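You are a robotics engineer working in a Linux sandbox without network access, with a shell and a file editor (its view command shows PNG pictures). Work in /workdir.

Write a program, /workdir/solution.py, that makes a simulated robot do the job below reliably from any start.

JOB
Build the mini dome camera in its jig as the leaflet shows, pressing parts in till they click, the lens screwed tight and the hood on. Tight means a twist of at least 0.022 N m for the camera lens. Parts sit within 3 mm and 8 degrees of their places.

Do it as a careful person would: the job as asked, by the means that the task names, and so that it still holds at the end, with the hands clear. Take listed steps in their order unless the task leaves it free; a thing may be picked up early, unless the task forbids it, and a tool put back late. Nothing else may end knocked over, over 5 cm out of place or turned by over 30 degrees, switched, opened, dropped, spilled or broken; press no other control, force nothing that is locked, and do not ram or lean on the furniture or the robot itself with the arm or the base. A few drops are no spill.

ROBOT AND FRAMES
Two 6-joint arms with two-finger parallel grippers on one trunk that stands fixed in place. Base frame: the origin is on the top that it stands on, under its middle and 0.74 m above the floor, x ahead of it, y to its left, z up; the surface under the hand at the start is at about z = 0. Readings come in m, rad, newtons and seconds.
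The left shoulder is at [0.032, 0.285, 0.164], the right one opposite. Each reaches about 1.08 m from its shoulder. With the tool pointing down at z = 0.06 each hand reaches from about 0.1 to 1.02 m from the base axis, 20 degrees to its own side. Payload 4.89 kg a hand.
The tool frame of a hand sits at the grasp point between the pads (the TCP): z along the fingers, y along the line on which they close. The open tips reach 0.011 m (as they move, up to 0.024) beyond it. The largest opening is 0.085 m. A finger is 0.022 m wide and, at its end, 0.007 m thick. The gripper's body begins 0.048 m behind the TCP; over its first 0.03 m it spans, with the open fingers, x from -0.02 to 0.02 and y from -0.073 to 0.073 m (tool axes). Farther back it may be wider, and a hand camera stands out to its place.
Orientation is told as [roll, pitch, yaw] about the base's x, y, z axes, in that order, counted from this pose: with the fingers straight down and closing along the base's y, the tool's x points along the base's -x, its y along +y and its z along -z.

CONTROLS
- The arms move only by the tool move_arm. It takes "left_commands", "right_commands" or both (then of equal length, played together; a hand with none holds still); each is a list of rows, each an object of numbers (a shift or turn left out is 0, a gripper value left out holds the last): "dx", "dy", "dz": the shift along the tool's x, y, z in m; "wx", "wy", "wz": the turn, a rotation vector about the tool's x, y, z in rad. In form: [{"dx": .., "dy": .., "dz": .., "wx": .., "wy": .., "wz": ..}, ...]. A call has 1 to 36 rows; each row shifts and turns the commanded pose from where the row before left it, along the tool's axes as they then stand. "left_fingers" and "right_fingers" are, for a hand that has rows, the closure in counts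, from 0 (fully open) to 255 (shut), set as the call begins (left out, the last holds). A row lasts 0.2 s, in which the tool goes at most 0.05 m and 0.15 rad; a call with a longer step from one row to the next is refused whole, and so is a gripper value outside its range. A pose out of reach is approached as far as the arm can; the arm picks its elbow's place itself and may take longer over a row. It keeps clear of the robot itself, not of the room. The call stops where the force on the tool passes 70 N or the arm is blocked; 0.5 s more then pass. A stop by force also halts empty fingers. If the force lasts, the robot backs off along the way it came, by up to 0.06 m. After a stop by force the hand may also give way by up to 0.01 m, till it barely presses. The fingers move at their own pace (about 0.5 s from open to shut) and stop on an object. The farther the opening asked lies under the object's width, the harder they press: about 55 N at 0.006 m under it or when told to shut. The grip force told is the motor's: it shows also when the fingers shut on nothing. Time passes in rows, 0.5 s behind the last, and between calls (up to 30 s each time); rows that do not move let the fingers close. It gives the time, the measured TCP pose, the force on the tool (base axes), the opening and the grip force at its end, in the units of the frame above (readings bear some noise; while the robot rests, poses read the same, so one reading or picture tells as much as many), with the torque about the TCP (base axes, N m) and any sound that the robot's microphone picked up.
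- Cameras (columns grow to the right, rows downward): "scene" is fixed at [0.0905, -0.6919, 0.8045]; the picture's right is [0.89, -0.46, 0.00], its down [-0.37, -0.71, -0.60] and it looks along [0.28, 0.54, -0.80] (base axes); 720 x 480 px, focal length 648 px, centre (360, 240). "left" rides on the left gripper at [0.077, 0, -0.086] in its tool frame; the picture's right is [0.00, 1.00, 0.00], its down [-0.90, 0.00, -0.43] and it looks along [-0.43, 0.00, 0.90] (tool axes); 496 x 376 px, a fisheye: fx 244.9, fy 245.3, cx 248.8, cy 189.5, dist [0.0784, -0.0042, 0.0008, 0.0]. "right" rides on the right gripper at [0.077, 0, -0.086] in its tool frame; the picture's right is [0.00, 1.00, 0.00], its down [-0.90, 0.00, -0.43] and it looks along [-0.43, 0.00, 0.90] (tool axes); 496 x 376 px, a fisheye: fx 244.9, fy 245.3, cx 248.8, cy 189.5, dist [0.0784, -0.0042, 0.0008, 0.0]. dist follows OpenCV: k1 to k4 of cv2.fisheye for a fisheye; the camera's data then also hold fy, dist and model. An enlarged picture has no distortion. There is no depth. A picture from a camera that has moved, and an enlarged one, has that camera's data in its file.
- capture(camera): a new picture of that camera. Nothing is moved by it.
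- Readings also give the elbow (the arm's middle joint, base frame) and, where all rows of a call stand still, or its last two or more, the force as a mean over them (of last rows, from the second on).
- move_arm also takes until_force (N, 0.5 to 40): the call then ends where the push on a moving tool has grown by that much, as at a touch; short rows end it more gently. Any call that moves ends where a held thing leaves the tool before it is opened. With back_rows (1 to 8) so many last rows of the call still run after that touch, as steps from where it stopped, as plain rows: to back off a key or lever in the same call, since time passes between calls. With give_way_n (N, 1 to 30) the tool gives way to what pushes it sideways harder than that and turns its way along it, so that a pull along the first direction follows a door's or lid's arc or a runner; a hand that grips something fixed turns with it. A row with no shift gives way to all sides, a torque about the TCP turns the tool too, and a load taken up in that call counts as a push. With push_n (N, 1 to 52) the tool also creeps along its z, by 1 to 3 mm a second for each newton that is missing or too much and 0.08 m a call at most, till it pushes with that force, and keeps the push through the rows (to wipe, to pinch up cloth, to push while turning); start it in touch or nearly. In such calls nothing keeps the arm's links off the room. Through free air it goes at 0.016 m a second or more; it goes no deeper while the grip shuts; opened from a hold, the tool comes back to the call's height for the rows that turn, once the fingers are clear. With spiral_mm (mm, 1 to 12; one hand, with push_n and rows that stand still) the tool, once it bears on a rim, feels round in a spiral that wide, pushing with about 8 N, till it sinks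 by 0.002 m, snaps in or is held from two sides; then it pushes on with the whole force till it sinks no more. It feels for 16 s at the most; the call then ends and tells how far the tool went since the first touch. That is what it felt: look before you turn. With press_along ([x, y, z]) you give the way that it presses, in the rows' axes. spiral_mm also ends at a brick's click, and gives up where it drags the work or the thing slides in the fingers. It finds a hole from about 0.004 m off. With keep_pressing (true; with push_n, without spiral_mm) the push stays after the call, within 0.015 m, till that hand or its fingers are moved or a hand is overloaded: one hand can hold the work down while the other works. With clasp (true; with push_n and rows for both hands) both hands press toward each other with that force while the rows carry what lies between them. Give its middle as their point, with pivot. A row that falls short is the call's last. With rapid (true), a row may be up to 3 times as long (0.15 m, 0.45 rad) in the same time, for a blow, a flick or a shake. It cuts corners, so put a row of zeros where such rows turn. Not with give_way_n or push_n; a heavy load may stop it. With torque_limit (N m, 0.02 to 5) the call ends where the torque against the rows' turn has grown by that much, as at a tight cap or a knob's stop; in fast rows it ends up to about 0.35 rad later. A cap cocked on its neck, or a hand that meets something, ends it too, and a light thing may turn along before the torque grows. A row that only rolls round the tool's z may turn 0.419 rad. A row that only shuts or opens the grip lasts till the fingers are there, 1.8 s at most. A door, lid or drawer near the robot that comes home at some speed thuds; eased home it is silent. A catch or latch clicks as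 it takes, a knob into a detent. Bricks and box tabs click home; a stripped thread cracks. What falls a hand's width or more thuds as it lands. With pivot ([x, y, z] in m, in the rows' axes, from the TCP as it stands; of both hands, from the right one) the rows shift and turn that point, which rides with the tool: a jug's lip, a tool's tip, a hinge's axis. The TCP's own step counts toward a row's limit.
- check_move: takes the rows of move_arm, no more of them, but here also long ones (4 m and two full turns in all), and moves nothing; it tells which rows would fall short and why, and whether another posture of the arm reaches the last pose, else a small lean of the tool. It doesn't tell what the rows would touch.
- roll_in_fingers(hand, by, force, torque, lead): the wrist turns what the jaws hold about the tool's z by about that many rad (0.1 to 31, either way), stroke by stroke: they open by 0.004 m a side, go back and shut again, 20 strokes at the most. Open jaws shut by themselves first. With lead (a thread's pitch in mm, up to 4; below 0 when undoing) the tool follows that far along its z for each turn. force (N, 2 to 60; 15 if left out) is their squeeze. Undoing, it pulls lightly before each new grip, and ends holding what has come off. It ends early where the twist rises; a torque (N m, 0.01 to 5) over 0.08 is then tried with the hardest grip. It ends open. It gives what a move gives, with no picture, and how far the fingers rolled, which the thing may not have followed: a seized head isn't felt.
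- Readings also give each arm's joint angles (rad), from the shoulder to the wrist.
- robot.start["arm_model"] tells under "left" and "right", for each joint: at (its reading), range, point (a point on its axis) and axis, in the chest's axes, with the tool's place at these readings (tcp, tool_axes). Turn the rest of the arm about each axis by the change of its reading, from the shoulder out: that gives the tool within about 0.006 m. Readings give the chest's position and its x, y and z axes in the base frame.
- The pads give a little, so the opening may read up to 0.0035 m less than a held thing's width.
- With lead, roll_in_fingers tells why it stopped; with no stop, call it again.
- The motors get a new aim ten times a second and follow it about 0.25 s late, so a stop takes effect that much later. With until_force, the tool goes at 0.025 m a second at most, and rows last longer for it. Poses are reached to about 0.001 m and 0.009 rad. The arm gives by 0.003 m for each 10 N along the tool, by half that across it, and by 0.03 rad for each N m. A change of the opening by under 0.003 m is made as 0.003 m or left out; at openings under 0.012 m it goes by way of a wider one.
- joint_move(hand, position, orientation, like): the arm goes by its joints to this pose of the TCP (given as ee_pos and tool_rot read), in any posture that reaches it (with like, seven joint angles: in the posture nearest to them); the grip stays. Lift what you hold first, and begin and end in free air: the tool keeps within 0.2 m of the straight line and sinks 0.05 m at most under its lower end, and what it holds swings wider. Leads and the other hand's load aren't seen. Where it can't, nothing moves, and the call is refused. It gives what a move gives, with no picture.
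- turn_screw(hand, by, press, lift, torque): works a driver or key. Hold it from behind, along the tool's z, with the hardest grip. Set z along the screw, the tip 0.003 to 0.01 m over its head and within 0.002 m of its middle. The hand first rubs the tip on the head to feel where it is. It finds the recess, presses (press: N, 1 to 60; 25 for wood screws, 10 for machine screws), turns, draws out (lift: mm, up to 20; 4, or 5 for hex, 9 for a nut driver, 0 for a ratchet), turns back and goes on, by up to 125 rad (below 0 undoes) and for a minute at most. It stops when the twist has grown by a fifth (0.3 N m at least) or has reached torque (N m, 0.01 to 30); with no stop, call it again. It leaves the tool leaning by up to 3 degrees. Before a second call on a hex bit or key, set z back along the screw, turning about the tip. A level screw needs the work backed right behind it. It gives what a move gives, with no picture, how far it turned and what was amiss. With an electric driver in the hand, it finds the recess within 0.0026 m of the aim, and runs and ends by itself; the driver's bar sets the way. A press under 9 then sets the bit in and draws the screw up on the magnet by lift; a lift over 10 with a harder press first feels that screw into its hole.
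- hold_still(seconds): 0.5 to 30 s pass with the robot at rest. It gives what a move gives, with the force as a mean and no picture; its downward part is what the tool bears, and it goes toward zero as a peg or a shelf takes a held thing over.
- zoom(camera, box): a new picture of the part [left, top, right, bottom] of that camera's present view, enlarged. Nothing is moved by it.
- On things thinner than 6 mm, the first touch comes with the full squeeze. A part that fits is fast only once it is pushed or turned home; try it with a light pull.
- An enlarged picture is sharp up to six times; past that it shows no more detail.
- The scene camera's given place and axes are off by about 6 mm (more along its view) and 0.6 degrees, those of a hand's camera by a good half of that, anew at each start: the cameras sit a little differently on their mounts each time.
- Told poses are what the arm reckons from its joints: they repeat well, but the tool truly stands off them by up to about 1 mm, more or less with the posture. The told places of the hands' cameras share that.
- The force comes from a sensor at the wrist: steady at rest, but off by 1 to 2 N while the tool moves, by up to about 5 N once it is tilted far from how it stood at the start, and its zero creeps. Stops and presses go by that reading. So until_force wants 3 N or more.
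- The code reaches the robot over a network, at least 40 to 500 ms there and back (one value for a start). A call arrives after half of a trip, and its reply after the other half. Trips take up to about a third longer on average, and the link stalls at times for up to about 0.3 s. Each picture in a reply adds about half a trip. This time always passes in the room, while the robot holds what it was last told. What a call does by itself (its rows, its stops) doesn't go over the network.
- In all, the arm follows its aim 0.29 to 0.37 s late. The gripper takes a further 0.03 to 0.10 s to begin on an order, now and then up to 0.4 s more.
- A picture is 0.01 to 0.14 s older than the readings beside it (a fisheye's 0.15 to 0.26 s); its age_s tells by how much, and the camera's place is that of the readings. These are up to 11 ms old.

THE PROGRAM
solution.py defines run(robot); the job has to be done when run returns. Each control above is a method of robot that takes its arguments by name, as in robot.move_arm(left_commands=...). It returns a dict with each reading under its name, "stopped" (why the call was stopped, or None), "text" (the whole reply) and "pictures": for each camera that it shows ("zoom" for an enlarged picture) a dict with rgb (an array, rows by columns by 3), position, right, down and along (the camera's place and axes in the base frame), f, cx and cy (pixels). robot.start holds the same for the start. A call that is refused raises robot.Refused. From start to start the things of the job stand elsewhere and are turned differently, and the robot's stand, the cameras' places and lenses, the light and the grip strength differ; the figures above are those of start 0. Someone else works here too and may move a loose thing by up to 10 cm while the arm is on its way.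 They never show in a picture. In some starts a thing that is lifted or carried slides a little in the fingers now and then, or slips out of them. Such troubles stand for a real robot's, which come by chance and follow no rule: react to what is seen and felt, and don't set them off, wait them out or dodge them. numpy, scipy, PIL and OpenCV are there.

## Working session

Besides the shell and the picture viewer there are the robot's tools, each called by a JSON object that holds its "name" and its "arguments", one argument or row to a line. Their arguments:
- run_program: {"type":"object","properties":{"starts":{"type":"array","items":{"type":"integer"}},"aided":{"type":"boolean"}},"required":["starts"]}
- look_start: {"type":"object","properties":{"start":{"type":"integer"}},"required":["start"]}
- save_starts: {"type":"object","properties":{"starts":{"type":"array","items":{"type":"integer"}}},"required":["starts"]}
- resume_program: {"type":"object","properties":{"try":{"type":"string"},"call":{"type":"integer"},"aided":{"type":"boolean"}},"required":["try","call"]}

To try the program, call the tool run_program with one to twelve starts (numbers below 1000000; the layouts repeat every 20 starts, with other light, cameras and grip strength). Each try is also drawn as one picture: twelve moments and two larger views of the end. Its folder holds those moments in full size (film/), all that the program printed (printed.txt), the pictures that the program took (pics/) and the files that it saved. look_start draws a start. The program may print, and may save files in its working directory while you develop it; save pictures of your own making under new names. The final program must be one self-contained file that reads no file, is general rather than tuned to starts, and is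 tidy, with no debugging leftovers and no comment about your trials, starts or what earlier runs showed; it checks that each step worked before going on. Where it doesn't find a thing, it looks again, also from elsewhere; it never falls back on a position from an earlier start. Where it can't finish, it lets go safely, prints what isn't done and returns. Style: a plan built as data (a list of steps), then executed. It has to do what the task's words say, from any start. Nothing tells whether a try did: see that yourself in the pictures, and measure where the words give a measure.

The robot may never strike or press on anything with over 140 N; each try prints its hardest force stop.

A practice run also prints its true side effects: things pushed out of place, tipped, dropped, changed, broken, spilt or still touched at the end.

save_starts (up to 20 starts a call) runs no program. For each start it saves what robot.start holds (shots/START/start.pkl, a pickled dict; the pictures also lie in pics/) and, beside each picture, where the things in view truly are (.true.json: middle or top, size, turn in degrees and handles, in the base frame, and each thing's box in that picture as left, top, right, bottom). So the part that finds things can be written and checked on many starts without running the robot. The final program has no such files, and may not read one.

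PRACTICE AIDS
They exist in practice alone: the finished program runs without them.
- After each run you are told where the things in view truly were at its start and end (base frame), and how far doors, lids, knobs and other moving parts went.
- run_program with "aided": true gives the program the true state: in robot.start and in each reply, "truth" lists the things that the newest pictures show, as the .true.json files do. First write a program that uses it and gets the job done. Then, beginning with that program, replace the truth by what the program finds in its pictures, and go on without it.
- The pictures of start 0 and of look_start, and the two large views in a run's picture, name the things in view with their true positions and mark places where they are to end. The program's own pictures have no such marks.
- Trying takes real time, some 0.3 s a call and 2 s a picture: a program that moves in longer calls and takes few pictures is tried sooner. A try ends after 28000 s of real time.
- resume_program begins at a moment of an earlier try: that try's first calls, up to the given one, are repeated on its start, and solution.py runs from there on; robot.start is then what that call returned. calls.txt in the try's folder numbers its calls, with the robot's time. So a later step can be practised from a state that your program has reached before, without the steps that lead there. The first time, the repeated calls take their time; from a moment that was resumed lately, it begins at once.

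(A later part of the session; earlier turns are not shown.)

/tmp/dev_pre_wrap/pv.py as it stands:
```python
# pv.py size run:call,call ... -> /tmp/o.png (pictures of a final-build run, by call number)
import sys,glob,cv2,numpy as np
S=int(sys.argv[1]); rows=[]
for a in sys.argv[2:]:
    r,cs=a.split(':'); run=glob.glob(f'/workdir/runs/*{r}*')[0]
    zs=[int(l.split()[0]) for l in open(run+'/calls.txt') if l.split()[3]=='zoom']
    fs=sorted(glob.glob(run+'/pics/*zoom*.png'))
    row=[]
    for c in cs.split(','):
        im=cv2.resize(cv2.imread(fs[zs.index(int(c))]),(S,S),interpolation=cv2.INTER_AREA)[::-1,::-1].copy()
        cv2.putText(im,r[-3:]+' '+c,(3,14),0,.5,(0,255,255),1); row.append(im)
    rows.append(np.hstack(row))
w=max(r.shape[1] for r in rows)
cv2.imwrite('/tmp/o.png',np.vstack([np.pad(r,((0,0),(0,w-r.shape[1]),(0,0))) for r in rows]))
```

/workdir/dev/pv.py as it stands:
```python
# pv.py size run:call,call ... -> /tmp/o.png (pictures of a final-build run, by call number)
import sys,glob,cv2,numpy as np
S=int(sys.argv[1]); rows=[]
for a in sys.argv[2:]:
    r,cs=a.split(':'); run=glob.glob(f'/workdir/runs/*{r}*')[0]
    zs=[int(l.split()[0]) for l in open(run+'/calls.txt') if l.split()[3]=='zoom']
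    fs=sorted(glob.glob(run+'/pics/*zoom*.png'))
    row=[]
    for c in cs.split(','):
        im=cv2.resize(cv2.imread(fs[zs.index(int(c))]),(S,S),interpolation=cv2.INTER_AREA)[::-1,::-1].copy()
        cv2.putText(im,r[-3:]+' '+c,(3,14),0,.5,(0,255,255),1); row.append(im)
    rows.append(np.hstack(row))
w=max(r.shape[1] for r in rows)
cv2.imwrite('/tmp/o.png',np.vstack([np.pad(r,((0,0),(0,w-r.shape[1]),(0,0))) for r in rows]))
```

```bash
cd /workdir; cmp solution.py dev/solution_055.txt && echo same; for s in 809 808; do awk '{printf "%s:%d%s ", $1,$2,($4=="zoom"?"Z":"")}' runs/062_start$s/calls.txt | tr ' ' '\n' | sed -n 305,470p | tr '\n' ' '; echo; echo; done; sed -n '/^RESTING/,/^def fit_mount/p' solution.py
```

```text
same
305:682 306:683 307:684 308:686 309:689 310:692 311:695 312:697 313:700 314:701 315:702 316:703 317:705 318:706 319:707 320:709 321:710 322:711 323:712 324:714 325:715 326:716 327:719 328:719Z 329:722 330:723Z 331:728 332:728Z 333:733 334:735 335:738 336:740 337:742 338:744 339:746 340:747 341:750 342:750Z 343:750Z 344:752 345:753 346:756 347:758 348:761 349:762 350:778 351:779 352:781 353:782 354:783 355:784 356:786 357:787 358:789 359:792 360:792Z 361:795 362:795Z 363:801 364:801Z 365:806 366:809 367:811 368:813 369:815 370:817 371:818 372:821 373:821Z 374:824 375:824Z 376:828 377:828Z 378:831 379:831Z 380:838 381:838Z 382:843 383:845 384:848 385:849 386:851 387:853 388:859 389:864 390:864Z 391:864Z 392:868 393:870 394:873 395:875 396:877 397:879 398:880 399:882 400:886 401:890 402:890Z 403:890Z 404:892 405:894 406:896 407:899 408:901 409:902 410:913 411:914 412:916 413:917 414:920 415:920Z 416:925 417:925Z 418:930 419:936 420:936Z 421:939 422:939Z 423:953 424:953Z 425:957 426:957Z 427:971 428:971Z 429:974 430:974Z 431:988 432:988Z 433:991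 434:991Z 435:1005 436:1005Z 437:1008 438:1009Z 439:1023 440:1023Z 441:1026 442:1026Z 443:1042 

305:670 306:671 307:673 308:674 309:677 310:680 311:683 312:685 313:688 314:689 315:691 316:692 317:693 318:695 319:696 320:697 321:699 322:700 323:701 324:704 325:704Z 326:708 327:708Z 328:712 329:713Z 330:718 331:720 332:723 333:724 334:726 335:728 336:730 337:733 338:733Z 339:733Z 340:735 341:736 342:739 343:741 344:743 345:744 346:745 347:747 348:748 349:750 350:751 351:754 352:754Z 353:758 354:758Z 355:761 356:762Z 357:767 358:769 359:772 360:774 361:776 362:777 363:780 364:784 365:784Z 366:784Z 367:786 368:788 369:790 370:793 371:795 372:796 373:810 374:811 375:812 376:814 377:815 378:818 379:818Z 380:821 381:822Z 382:825 383:825Z 384:829 385:829Z 386:843 387:843Z 388:846 389:847Z 390:861 391:861Z 392:865 393:865Z 394:879 395:879Z 396:882 397:882Z 398:890 399:890Z 400:895 401:898 402:900 403:901 404:902 405:906 406:906Z 407:910 408:910Z 409:913 410:913Z 411:917 412:917Z 413:920 414:920Z 415:924 416:924Z 417:928 418:931 419:933 420:936 421:938 422:940 423:941 424:942 425:944 426:945 427:946 428:949 429:949Z 430:952 431:952Z 432:958 433:958Z 434:963 435:965 436:968 437:970 438:972 439:974 440:976 441:978 442:979Z 443:979Z 444:980 445:982 446:984 447:987 448:989 449:991 450:992 451:994 452:997 453:997Z 454:1000 455:1000Z 456:1003 457:1003Z 458:1006 459:1007 460:1008 461:1010 462:1011 463:1012 464:1014 465:1015 466:1016 467:1018 468:1019 469:1020 470:1021 

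RESTING = (3 * MM, 3 * MM, 3 * MM, 0.12, 0.12, 0.2)   # how far a fit may stray from its guess
LEVEL = (3 * MM, 3 * MM, 0.3 * MM, 0.002, 0.002, 0.1)
UNMOVED = (1.5 * MM, 1.5 * MM, 0.1 * MM, 0.001, 0.001, 0.02)
GLIMPSED, FOUND, SURE = 0.35, 0.5, 0.68               # merits
BASE_YAWS = np.arange(-0.6, 0.61, 0.075)              # how far the base may be turned from a guess
MIDWAY = np.array([0.38, 0, 0])                       # where both arms reach well


def resting_turns(part, attitudes):
    """The different looks of a part in these attitudes, as rotation matrices."""
    for down in attitudes:
        axial = abs(down[2]) > 0.99
        span = 2 * np.pi if not axial else 2 * np.pi / part.symmetry if part.symmetry else 0.1
        for yaw in np.arange(0, span - 0.01, np.pi / 12):
            yield turn(yaw * Z) @ shortest_turn(down, -Z)


def leaning_turns(rotation, leans=(0.22, 0.44)):
    return [turn(lean * way) @ rotation for lean in leans for way in circle(1, 0, count=8)]


class Bench:
    """What is known to lie where."""

    def __init__(self):
        self.places, self.last_seen = {}, {}
        self.fitted, self.lifted = [BASE], set()
        self.fumbles = Counter()   # how often each pinch didn't hold
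        self.false_clues = []      # points at which a close look showed no part
        self.board = self.leaflet = None
        self.stands = np.empty((0, 3))

    def ground(self, points):
        """The height of the table, the kit board or the camera's decks under the points."""
        if self.board is None:
            return np.full(np.shape(points)[:-1], BOARD_TOP)
        local = apply(inverse(self.board), points) - KIT_BOARD.middle
        on_board = (np.abs(local[..., :2]) < KIT_BOARD.corners.max(0)[:2] - KIT_BOARD.middle[:2] + MM).all(-1)
        off_axis = np.linalg.norm((points - self.places[BASE][:3, 3])[..., :2], axis=-1)
        decks = [MM * height * (off_axis < MM * radius) for part, radius, height in DECKS if part in self.fitted]
        return BOARD_TOP * on_board + np.max(decks, 0)

    def behind_leaflet(self, points, beside=5 * MM):
        """How deep the points lie in the space that the leaning leaflet and the wall behind it take."""
        local = apply(inverse(self.leaflet), points)
        depth = local @ np.array([np.sin(np.pi / 3), 0, -np.cos(np.pi / 3)]) + 2 * MM
        back, width, top = LEAFLET.corners.max(0)
        depth = np.minimum(np.minimum(depth, top - local[..., 2]), width + beside - np.abs(local[..., 1]))
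        return np.maximum(depth, local[..., 0] - back - 15 * MM)

    def middle(self, part):
        return apply(self.places[part], part.shape.middle)

    def seat(self, part):
        return self.places[BASE] @ part.seat

    def loose_kin(self, part):
        return [each for parts in LOOK_ALIKES if part in parts for each in parts if each not in self.fitted]

    def lose(self, part):
        self.last_seen[part] = self.middle(part)
        del self.places[part]

    def bodies(self, without=()):
        return [(part.shape, place) for part, place in self.places.items() if part not in without]

    def points(self, without=()):
        """Points on the stands and the parts."""
        clouds = [apply(place, part.cloud) for part, place in self.places.items() if part not in without]
        return np.vstack([self.stands, *clouds])

    def free_spot(self, part):
        """A point on the kit board with room for a part and a hand, within easy reach."""
        spots = apply(self.board, list(product(np.arange(-0.03, 0.15, 0.02), np.arange(-0.28, 0.29, 0.02), [0])))
        room = cKDTree(self.points(without=[part])[:, :2]).query(spots[:, :2])[0]
        merits = np.minimum(room, part.shape.radius + 0.05) - 0.05 * np.linalg.norm(spots - MIDWAY, axis=1)
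        return spots[merits.argmax()]

    def resting(self, part, rotation, point):
        """The pose of a part that rests, turned so, with its middle over a point."""
        beneath = self.stands[np.linalg.norm(self.stands[:, :2] - point[:2], axis=1) < 0.55 * part.shape.radius]
        level = max([self.ground(point), *beneath[:, 2]])
        if part in self.lifted and np.linalg.norm((self.seat(part)[:3, 3] - point)[:2]) < 4 * MM:
            level = self.seat(part)[2, 3]
        middle = rotation @ part.shape.middle
        return pose([*(point - middle)[:2], level - (part.shape.corners @ rotation[2]).min()], rotation)

    def level_off(self, part, place):
        """The exact resting pose where the part is close to one, else its pose as it is."""
        turns = np.array([(place @ turned)[:3, :3] for turned in part.spins(360)])
        downs = np.einsum("tij,aj->tai", turns, part.attitudes)
        number, attitude = np.unravel_index(downs[..., 2].argmin(), downs.shape[:2])
        down, middle = downs[number, attitude], apply(place, part.shape.middle)
        rested = self.resting(part, shortest_turn(down, -Z) @ turns[number], middle)
        near = angle_between(down, -Z) < 0.1 and np.linalg.norm(apply(rested, part.shape.middle) - middle) < 2.2 * MM
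        return rested if near else place @ pose(rotation=place[:3, :3].T @ turns[number])

    def neighbours(self, part):
        """The loose parts that lie close to a part, the nearest first."""
        plan = cKDTree(apply(self.places[part], part.cloud)[:, :2])
        gaps = {other: plan.query(apply(place, other.cloud)[:, :2], distance_upper_bound=0.06)[0].min()
                for other, place in self.places.items() if other not in (part, *self.fitted)}
        return sorted((other for other in gaps if gaps[other] < np.inf), key=gaps.get)

    def lying_on(self, part):
        """The loose parts that reach over a part, so that it can't be lifted."""
        below = apply(self.places[part], part.cloud)
        plan = cKDTree(below[:, :2])
        for other in self.neighbours(part):
            above = apply(self.places[other], other.cloud)
            apart, nearest = plan.query(above[:, :2], distance_upper_bound=1.5 * MM)
            over = np.isfinite(apart)
            if over.sum() > 10 and np.mean(above[over, 2] - below[nearest[over], 2]) > 0:
                yield other

    def taken(self, point, part):
        """Whether the leaflet or another known part explains what shows at a point."""
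        if self.leaflet is not None and self.behind_leaflet(point, 0) > 0:
            return True
        may_lie_on = list(self.places) if part is RING else [RING] * (part is CIRCUIT_BOARD)
        if part in self.lifted:
            may_lie_on += [other for other in self.fitted if not other.paint == part.paint == "dark"]
        radius = part.shape.radius
        return any(other not in (part, *may_lie_on) and other.shape.radius > 0.6 * radius
                   and np.linalg.norm((apply(place, other.cloud) - point)[:, :2], axis=1).min() < 0.2 * radius
                   for other, place in self.places.items())

    def times_refuted(self, point):
        return sum(np.linalg.norm(point - other) < 0.03 for other in self.false_clues)

    def clues_to(self, part, views, thorough=True):
        """Points where patches of the part's colour, or of its dark end, show in its size."""
        points, size = [], 2 * part.shape.radius
        colours = [part.paint] + ["dark"] * (part is HOOD or (thorough and part is POWER_MODULE))
        for view, colour in product(views, colours):
            least = 0.55 if colour == "dark" and part is not HOOD else 0.3
            for point, length in view.patches(colour, BOARD_TOP + part.shape.middle[2], size):
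                point = view.on_level(view.project(point), self.ground(point) + part.shape.middle[2])
                if least * size < length < 1.35 * size and not self.taken(point, part):
                    points.append((abs(np.log(length / (0.9 * size))), point))
        chosen = []
        for _, point in sorted(points, key=lambda entry: entry[0]):
            if all(np.linalg.norm(point - other) > 0.25 * size for other in chosen):
                chosen.append(point)
        return chosen

    def fit(self, part, views, point, thorough, believed=None):
        """The part's best pose near a point, and its merit."""
        radius, others = part.shape.radius, self.bodies(without=[part])
        offsets = lattice(0.6 * radius + 3 * MM, radius / 20, np.arange(-8 * MM, 13 * MM, max(2 * MM, radius / 12)))

        def best_of(rotations, guesses=()):
            guesses = [*guesses, *(self.resting(part, rotation, point) for rotation in rotations)]
            place, merit = match(part.shape, guesses, offsets, views, RESTING, others)
            if place is None:
                return None, 0.0
            spill = min((view.spill(part.shape, place, part.paint) for view in views if view.sees(point)), default=0)
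            sunk = (self.resting(part, place[:3, :3], apply(place, part.shape.middle)) - place)[2, 3] / MM
            upturned = max(0.0, -place[2, 2])
            doubts = 0.25 * spill * (part.paint == "dark") + 0.08 * np.clip(sunk - 1, 0, 1) + 0.04 * upturned
            return place, merit - doubts

        usual = part.attitudes[:4] if thorough or part.paint != "dark" else part.attitudes[:1]
        fits = [best_of(resting_turns(part, [down])) for down in usual]
        if believed is not None:
            fits += [best_of([], [believed])]
        if thorough and best(fits)[1] < SURE:
            fits += [best_of(resting_turns(part, part.attitudes[4:]))]
        if (thorough or part is RING) and 0 < best(fits)[1] < SURE:
            fits += [best_of(leaning_turns(best(fits)[0][:3, :3]))]
        return best(fits)

    def spot(self, parts, views, thorough):
        """Notes where each missing one of some parts shows best; of look-alikes, the best fit gets a spot."""
        parts = [part for part in parts if part not in self.places]
        fits = [(*self.fit(part, views, point, thorough), part)
                for part in parts for point in self.clues_to(part, views, thorough)]
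        for place, merit, part in sorted(fits, key=lambda fit: -fit[1]):
            if merit > FOUND and part not in self.places and not self.taken(apply(place, part.shape.middle), part):
                self.places[part] = place

    def find_base(self, views):
        """The base's place, not yet its turn, and the fit's merit."""
        return best(match(BASE.shape, [self.resting(BASE, np.eye(3), point)], lattice(40 * MM, 2 * MM), views, LEVEL)
                    for point in self.clues_to(BASE, views))

    def find_fixtures(self, views):
        base = self.places[BASE]
        values, _ = adjust(KIT_BOARD, views, lambda values: (nudged(base, values), [view.camera for view in views]),
                           LEVEL, (16, 10, 6, 3), count=500)
        self.board = nudged(base, values)
        self.stands = apply(self.board, STANDS.cloud())
        guess = self.board @ pose([240 * MM, 0, -BOARD_TOP])
        offsets = lattice(0.12, 2 * MM) @ self.board[:3, :3].T
        offsets = offsets[np.abs(offsets @ self.board[:3, 0]) < 19 * MM]
        views = [view for view in views if view.on_level(view.centre, 0)[0] > self.board[0, 3] + 0.1]
        total = sum(view.evidence(LEAFLET, guess, offsets) for view in views)
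        self.leaflet = refine(LEAFLET, shifted(guess, offsets[total.argmax()]), views, LEVEL, 4 * MM)[0]


def fit_mount(views, base):
```

```bash
cd /workdir; sed -n '/    def viewpoints/,/^class Hands/p' solution.py; sed -n '/^def adjust/,/^STILL/p' solution.py; grep -n "^LAMP\|^SENSOR\|^LENS" -A2 solution.py
```

```text
    def viewpoints(self, arm, point, back, along):
        """Two tool poses from which the arm's camera sees a point from different sides, best along a direction."""
        options, chosen, lowest = [], [], min(0.14, back - 0.02)
        for lean, way, yaw in product((0, 0.25, 0.5), circle(1, 0, count=8), np.arange(-2.5, 3, 0.5)):
            tool = backed(pose(point, turn(lean * way) @ tool_down(point, yaw)[:3, :3]), back)
            points = apply(tool, hand_points(WIDE_OPEN))
            if ((lean or way[0] == 1) and points[:, 2].min() > lowest
                    and self.bench.behind_leaflet(points).max() < -0.015):
                options.append((tool, unit(apply(tool, arm.camera_on_tool[:3, 3]) - point)))
        for _ in range(2):
            costs = [(abs(angle_between(sight, Z) - 0.5) + 0.1 * tool[0, 0] + 0.2 * angle_between(tool[:3, 2], -Z)
                      + sum(2 * max(0.0, 0.8 - angle_between(sight, before)) for _, before in chosen)
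                      + 1.5 * (1 - abs(sight @ along)), (tool, sight)) for tool, sight in options]
            view = cheapest(costs, lambda option: (strain(arm, option[0]), option))[1]
            chosen += [view] if view else []
        return [tool for tool, _ in chosen]

    def views_of(self, point, radius, arm=None, back=CLOSE_LOOK, along=np.zeros(3)):
        arm = arm or self.arms[int(point[1] < self.bench.places[BASE][1, 3] + 0.02)]
        self.lead(arm)
        views = []
        for tool in self.viewpoints(arm, point, back, along):
            self.travel(arm, tool, WIDE_OPEN)
            views.append(arm.look(point, radius))
        return views

    def identify(self, part, point):
        """Looks closely at a point, and notes the exact pose of the part, or of a look-alike, that lies there."""
        bench, kin = self.bench, self.bench.loose_kin(part)
        here = {each: bench.places[each] for each in kin
                if each in bench.places and np.linalg.norm(bench.middle(each) - point) < each.shape.radius}
        for each in here:
            bench.lose(each)
        axis = here[part][:3, 2] * [1, 1, 0] if part is MICROPHONE and here else np.zeros(3)
        back = CLOSE_LOOK if here or bench.ground(point) > 0 else WARY_LOOK
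        views = self.views_of(point, part.shape.radius + 0.025, back=back, along=axis)
        fits = {part: bench.fit(part, views, point, True, here.get(part))}
        if fits[part][1] < SURE:
            fits.update({each: bench.fit(each, views, point, True, here.get(each)) for each in kin if each is not part})
        winner = max(fits, key=lambda each: fits[each][1] + 0.05 * (each is part))
        if fits[winner][1] > FOUND:
            if winner in bench.places:
                bench.last_seen[part] = bench.middle(winner)
            bench.places[winner] = bench.level_off(winner, fits[winner][0])
        else:
            bench.false_clues.append(point)

    def search(self, part):
        """Looks for a part round where it was last or else all over the bench, then closely wherever it may be."""
        bench, kin = self.bench, self.bench.loose_kin(part)
        if part in bench.last_seen:
            views, doubles = self.views_of(bench.last_seen.pop(part), 0.14, back=WIDE_LOOK), []
        else:
            views = sum(self.survey().values(), [])
            doubles = [bench.middle(each) for each in kin if each in bench.places]
        bench.spot(kin, views, True)
        points = [bench.middle(part)] if part in bench.places else []
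        if part in bench.lifted:
            points.append(apply(bench.seat(part), part.shape.middle))
        clues = sorted(bench.clues_to(part, views), key=bench.times_refuted)
        for point in [*points, *clues[:4], *doubles]:
            self.identify(part, point)
            if part in bench.places:
                return
        bench.last_seen.pop(part, None)

    def locate(self, part):
        """Finds a loose part's exact pose."""
        if part in self.bench.places:
            self.identify(part, self.bench.middle(part))
        for _ in range(2):
            if part not in self.bench.places:
                self.search(part)
        if part not in self.bench.places:
            raise Setback(f"the {part.name} is nowhere to be seen")


# ---------------------------------------------------------------- handling parts

class Hands(Scout):
def adjust(shape, views, arrange, spreads, reaches, others=(), start=None, count=110):
    """Finds the values for which arrange(values) -> (pose, cameras) lays the shape on the pictures' edges.

    spreads tells how far each value is expected to lie from zero. Also gives the share of the outline that is met.
    """
    values, spreads, support = np.zeros(len(spreads)) if start is None else start, np.asarray(spreads, float), 0.0
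    for reach in reaches:
        place, cameras = arrange(values)
        pairs = []
        for number, (view, camera) in enumerate(zip(views, cameras)):
            view.camera = camera
            points, pixels, normals = view.edges_of(shape, place, count, others)
            if len(points):
                found, clearness = view.nearest_edges(pixels, normals, reach)
                pairs.append((number, points, normals, (pixels * normals).sum(1) + found, clearness))
        if not pairs:
            return values, 0.0

        def misses(guess):
            place, cameras = arrange(guess)
            return np.concatenate([(views[n].project(apply(place, points), cameras[n]) * normals).sum(1) - aim
                                   for n, points, normals, aim, _ in pairs])

        clearness = np.concatenate([pair[-1] for pair in pairs])
        miss = misses(values)
        slopes = np.stack([(misses(values + 1e-5 * row) - miss) / 1e-5 for row in np.eye(len(values))], 1)
        step = np.zeros(len(values))
        for _ in range(4):
            weights = 0.1 * clearness / (1 + ((miss + slopes @ step) / (0.3 * reach)) ** 2)
            step = -np.linalg.solve(slopes.T @ (weights[:, None] * slopes) + np.diag(spreads ** -2),
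                                    slopes.T @ (weights * miss) + values / spreads ** 2)
        values = values + step
        support = float(np.mean(clearness * np.exp(-((miss + slopes @ step) / 1.5) ** 2)))
    for view, camera in zip(views, arrange(values)[1]):
        view.camera = camera
    return values, support


def refine(shape, place, views, spreads, slack, others=()):
    """The pose that fits the pictures best, from one that is off by the slack at most, and its merit from 0 to 1."""
    centred, cameras = place @ pose(shape.middle), [view.camera for view in views]

    def arrange(values):
        return nudged(centred, values) @ pose(-shape.middle), cameras

    reach = np.clip(slack / min(view.pixel_size(centred[:3, 3]) for view in views), 3, 25)
    values, support = adjust(shape, views, arrange, spreads, np.geomspace(reach, 2, 6), others)
    place, agreement, count = arrange(values)[0], 0.0, 1e-6
    for view in views:
        dots, colours, weights = view.faces_of(shape, place, 300, others)
        inside = view.covers(dots)
        columns, rows = dots[inside].astype(int).T
        agreement += weights[inside] @ view.colour_maps[colours[inside], rows, columns]
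        count += weights[inside].sum()
    return place, (0.65 * support + 0.35 * agreement / count) * min(1.0, count / 0.6)


def best(fits):
    return max(fits, key=lambda fit: fit[1], default=(None, 0.0))


def lattice(span, step, heights=(0.0,)):
    side = np.arange(-span, span + step / 2, step)
    return np.stack(np.meshgrid(side, side, heights), -1).reshape(-1, 3)


def match(shape, guesses, offsets, views, spreads, others=(), tries=3):
    """The best pose, and its merit, among guesses that may each be shifted by one of the offsets."""
    ranked = []
    for place in guesses:
        near = [view for view in views if view.sees(apply(place, shape.middle))]
        if near:
            total = sum(view.evidence(shape, place, offsets, others) for view in near) / len(near)
            total -= np.abs(offsets[:, 2])
            ranked.append((total.max(), shifted(place, offsets[total.argmax()]), near))
    ranked.sort(key=lambda entry: -entry[0])
    slack = 0.13 * min(shape.radius, 55 * MM)
    return best(refine(shape, place, near, spreads, slack, others) for _, place, near in ranked[:tries])


# ---------------------------------------------------------------- the arms

ROW = ("dx", "dy", "dz", "wx", "wy", "wz")
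STILL = {"dz": 0.0}
347:SENSOR = Part("image sensor", Shape(block(17, 17, 0, 5.5, "dark"), tube(7.5, 5.85, 5.5, 16.9, "dark", count=24)),
348-              "dark", 4, (0, 0, 54.8), [Pinch((0, 0, 13.5), Y, 15, 4), Pinch((0, 0, 2.7), Y, 17, 2.2, 0.5)])
349:LAMP = Part("lamp ring", draw_lamp(), "red", 12, (0, 0, 60.8),
350-            [Pinch((0, 0, 2.2), Y, 32, 3.7), Pinch((0, 0, 2.2), Y, 32, 1.6, 0.5)])
351:LENS = Part("lens", draw_lens(), "dark", 0, (0, 0, 66.8),
352-            [Pinch((0, 0, 12), Y, 17, 4), Pinch((0, 0, 2.3), Y, 10.6, 2.6, 0.5)])
353-LINER = Part("liner", Shape(tube(26.8, 24.8, 0, 26.8, "dark")), "dark", 0, (0, 0, 32.1),
```

View /workdir/runs/062_start809/film.png

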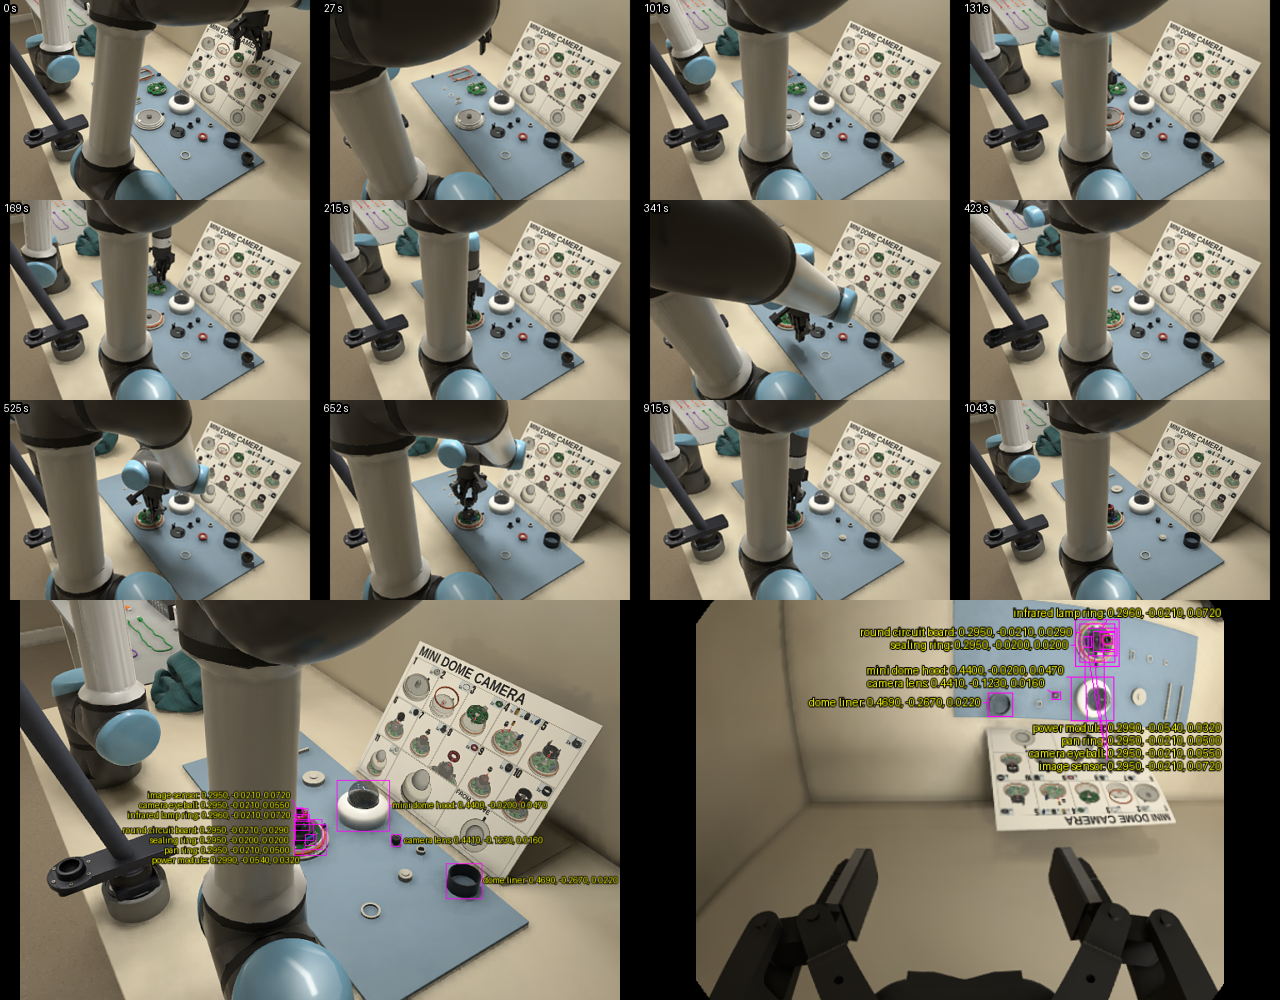

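```bash
cd /workdir; python3 dev/pv.py 320 062_start809:342,360,402,415 062_start809:417,420,422,442 062_start808:365,379,381,383; cat runs/062_start809/printed.txt
```

```text
The sealing ring is in.
The circuit board is in.
The microphone is in.
The speaker is in.
The power module is in.
The pan ring is in.
The eyeball is in.
The image sensor is in.
Setback: the lamp ring slipped out of the fingers.
Setback: the lamp ring doesn't lie in its seat.
Setback: no grip on the lamp ring is free.
Setback: no grip on the lamp ring is free.
Setback: no grip on the lamp ring is free.
Setback: no grip on the lamp ring is free.
Setback: no grip on the lamp ring is free.
Setback: no grip on the lamp ring is free.
Not done: lamp ring, lens, liner, hood
```

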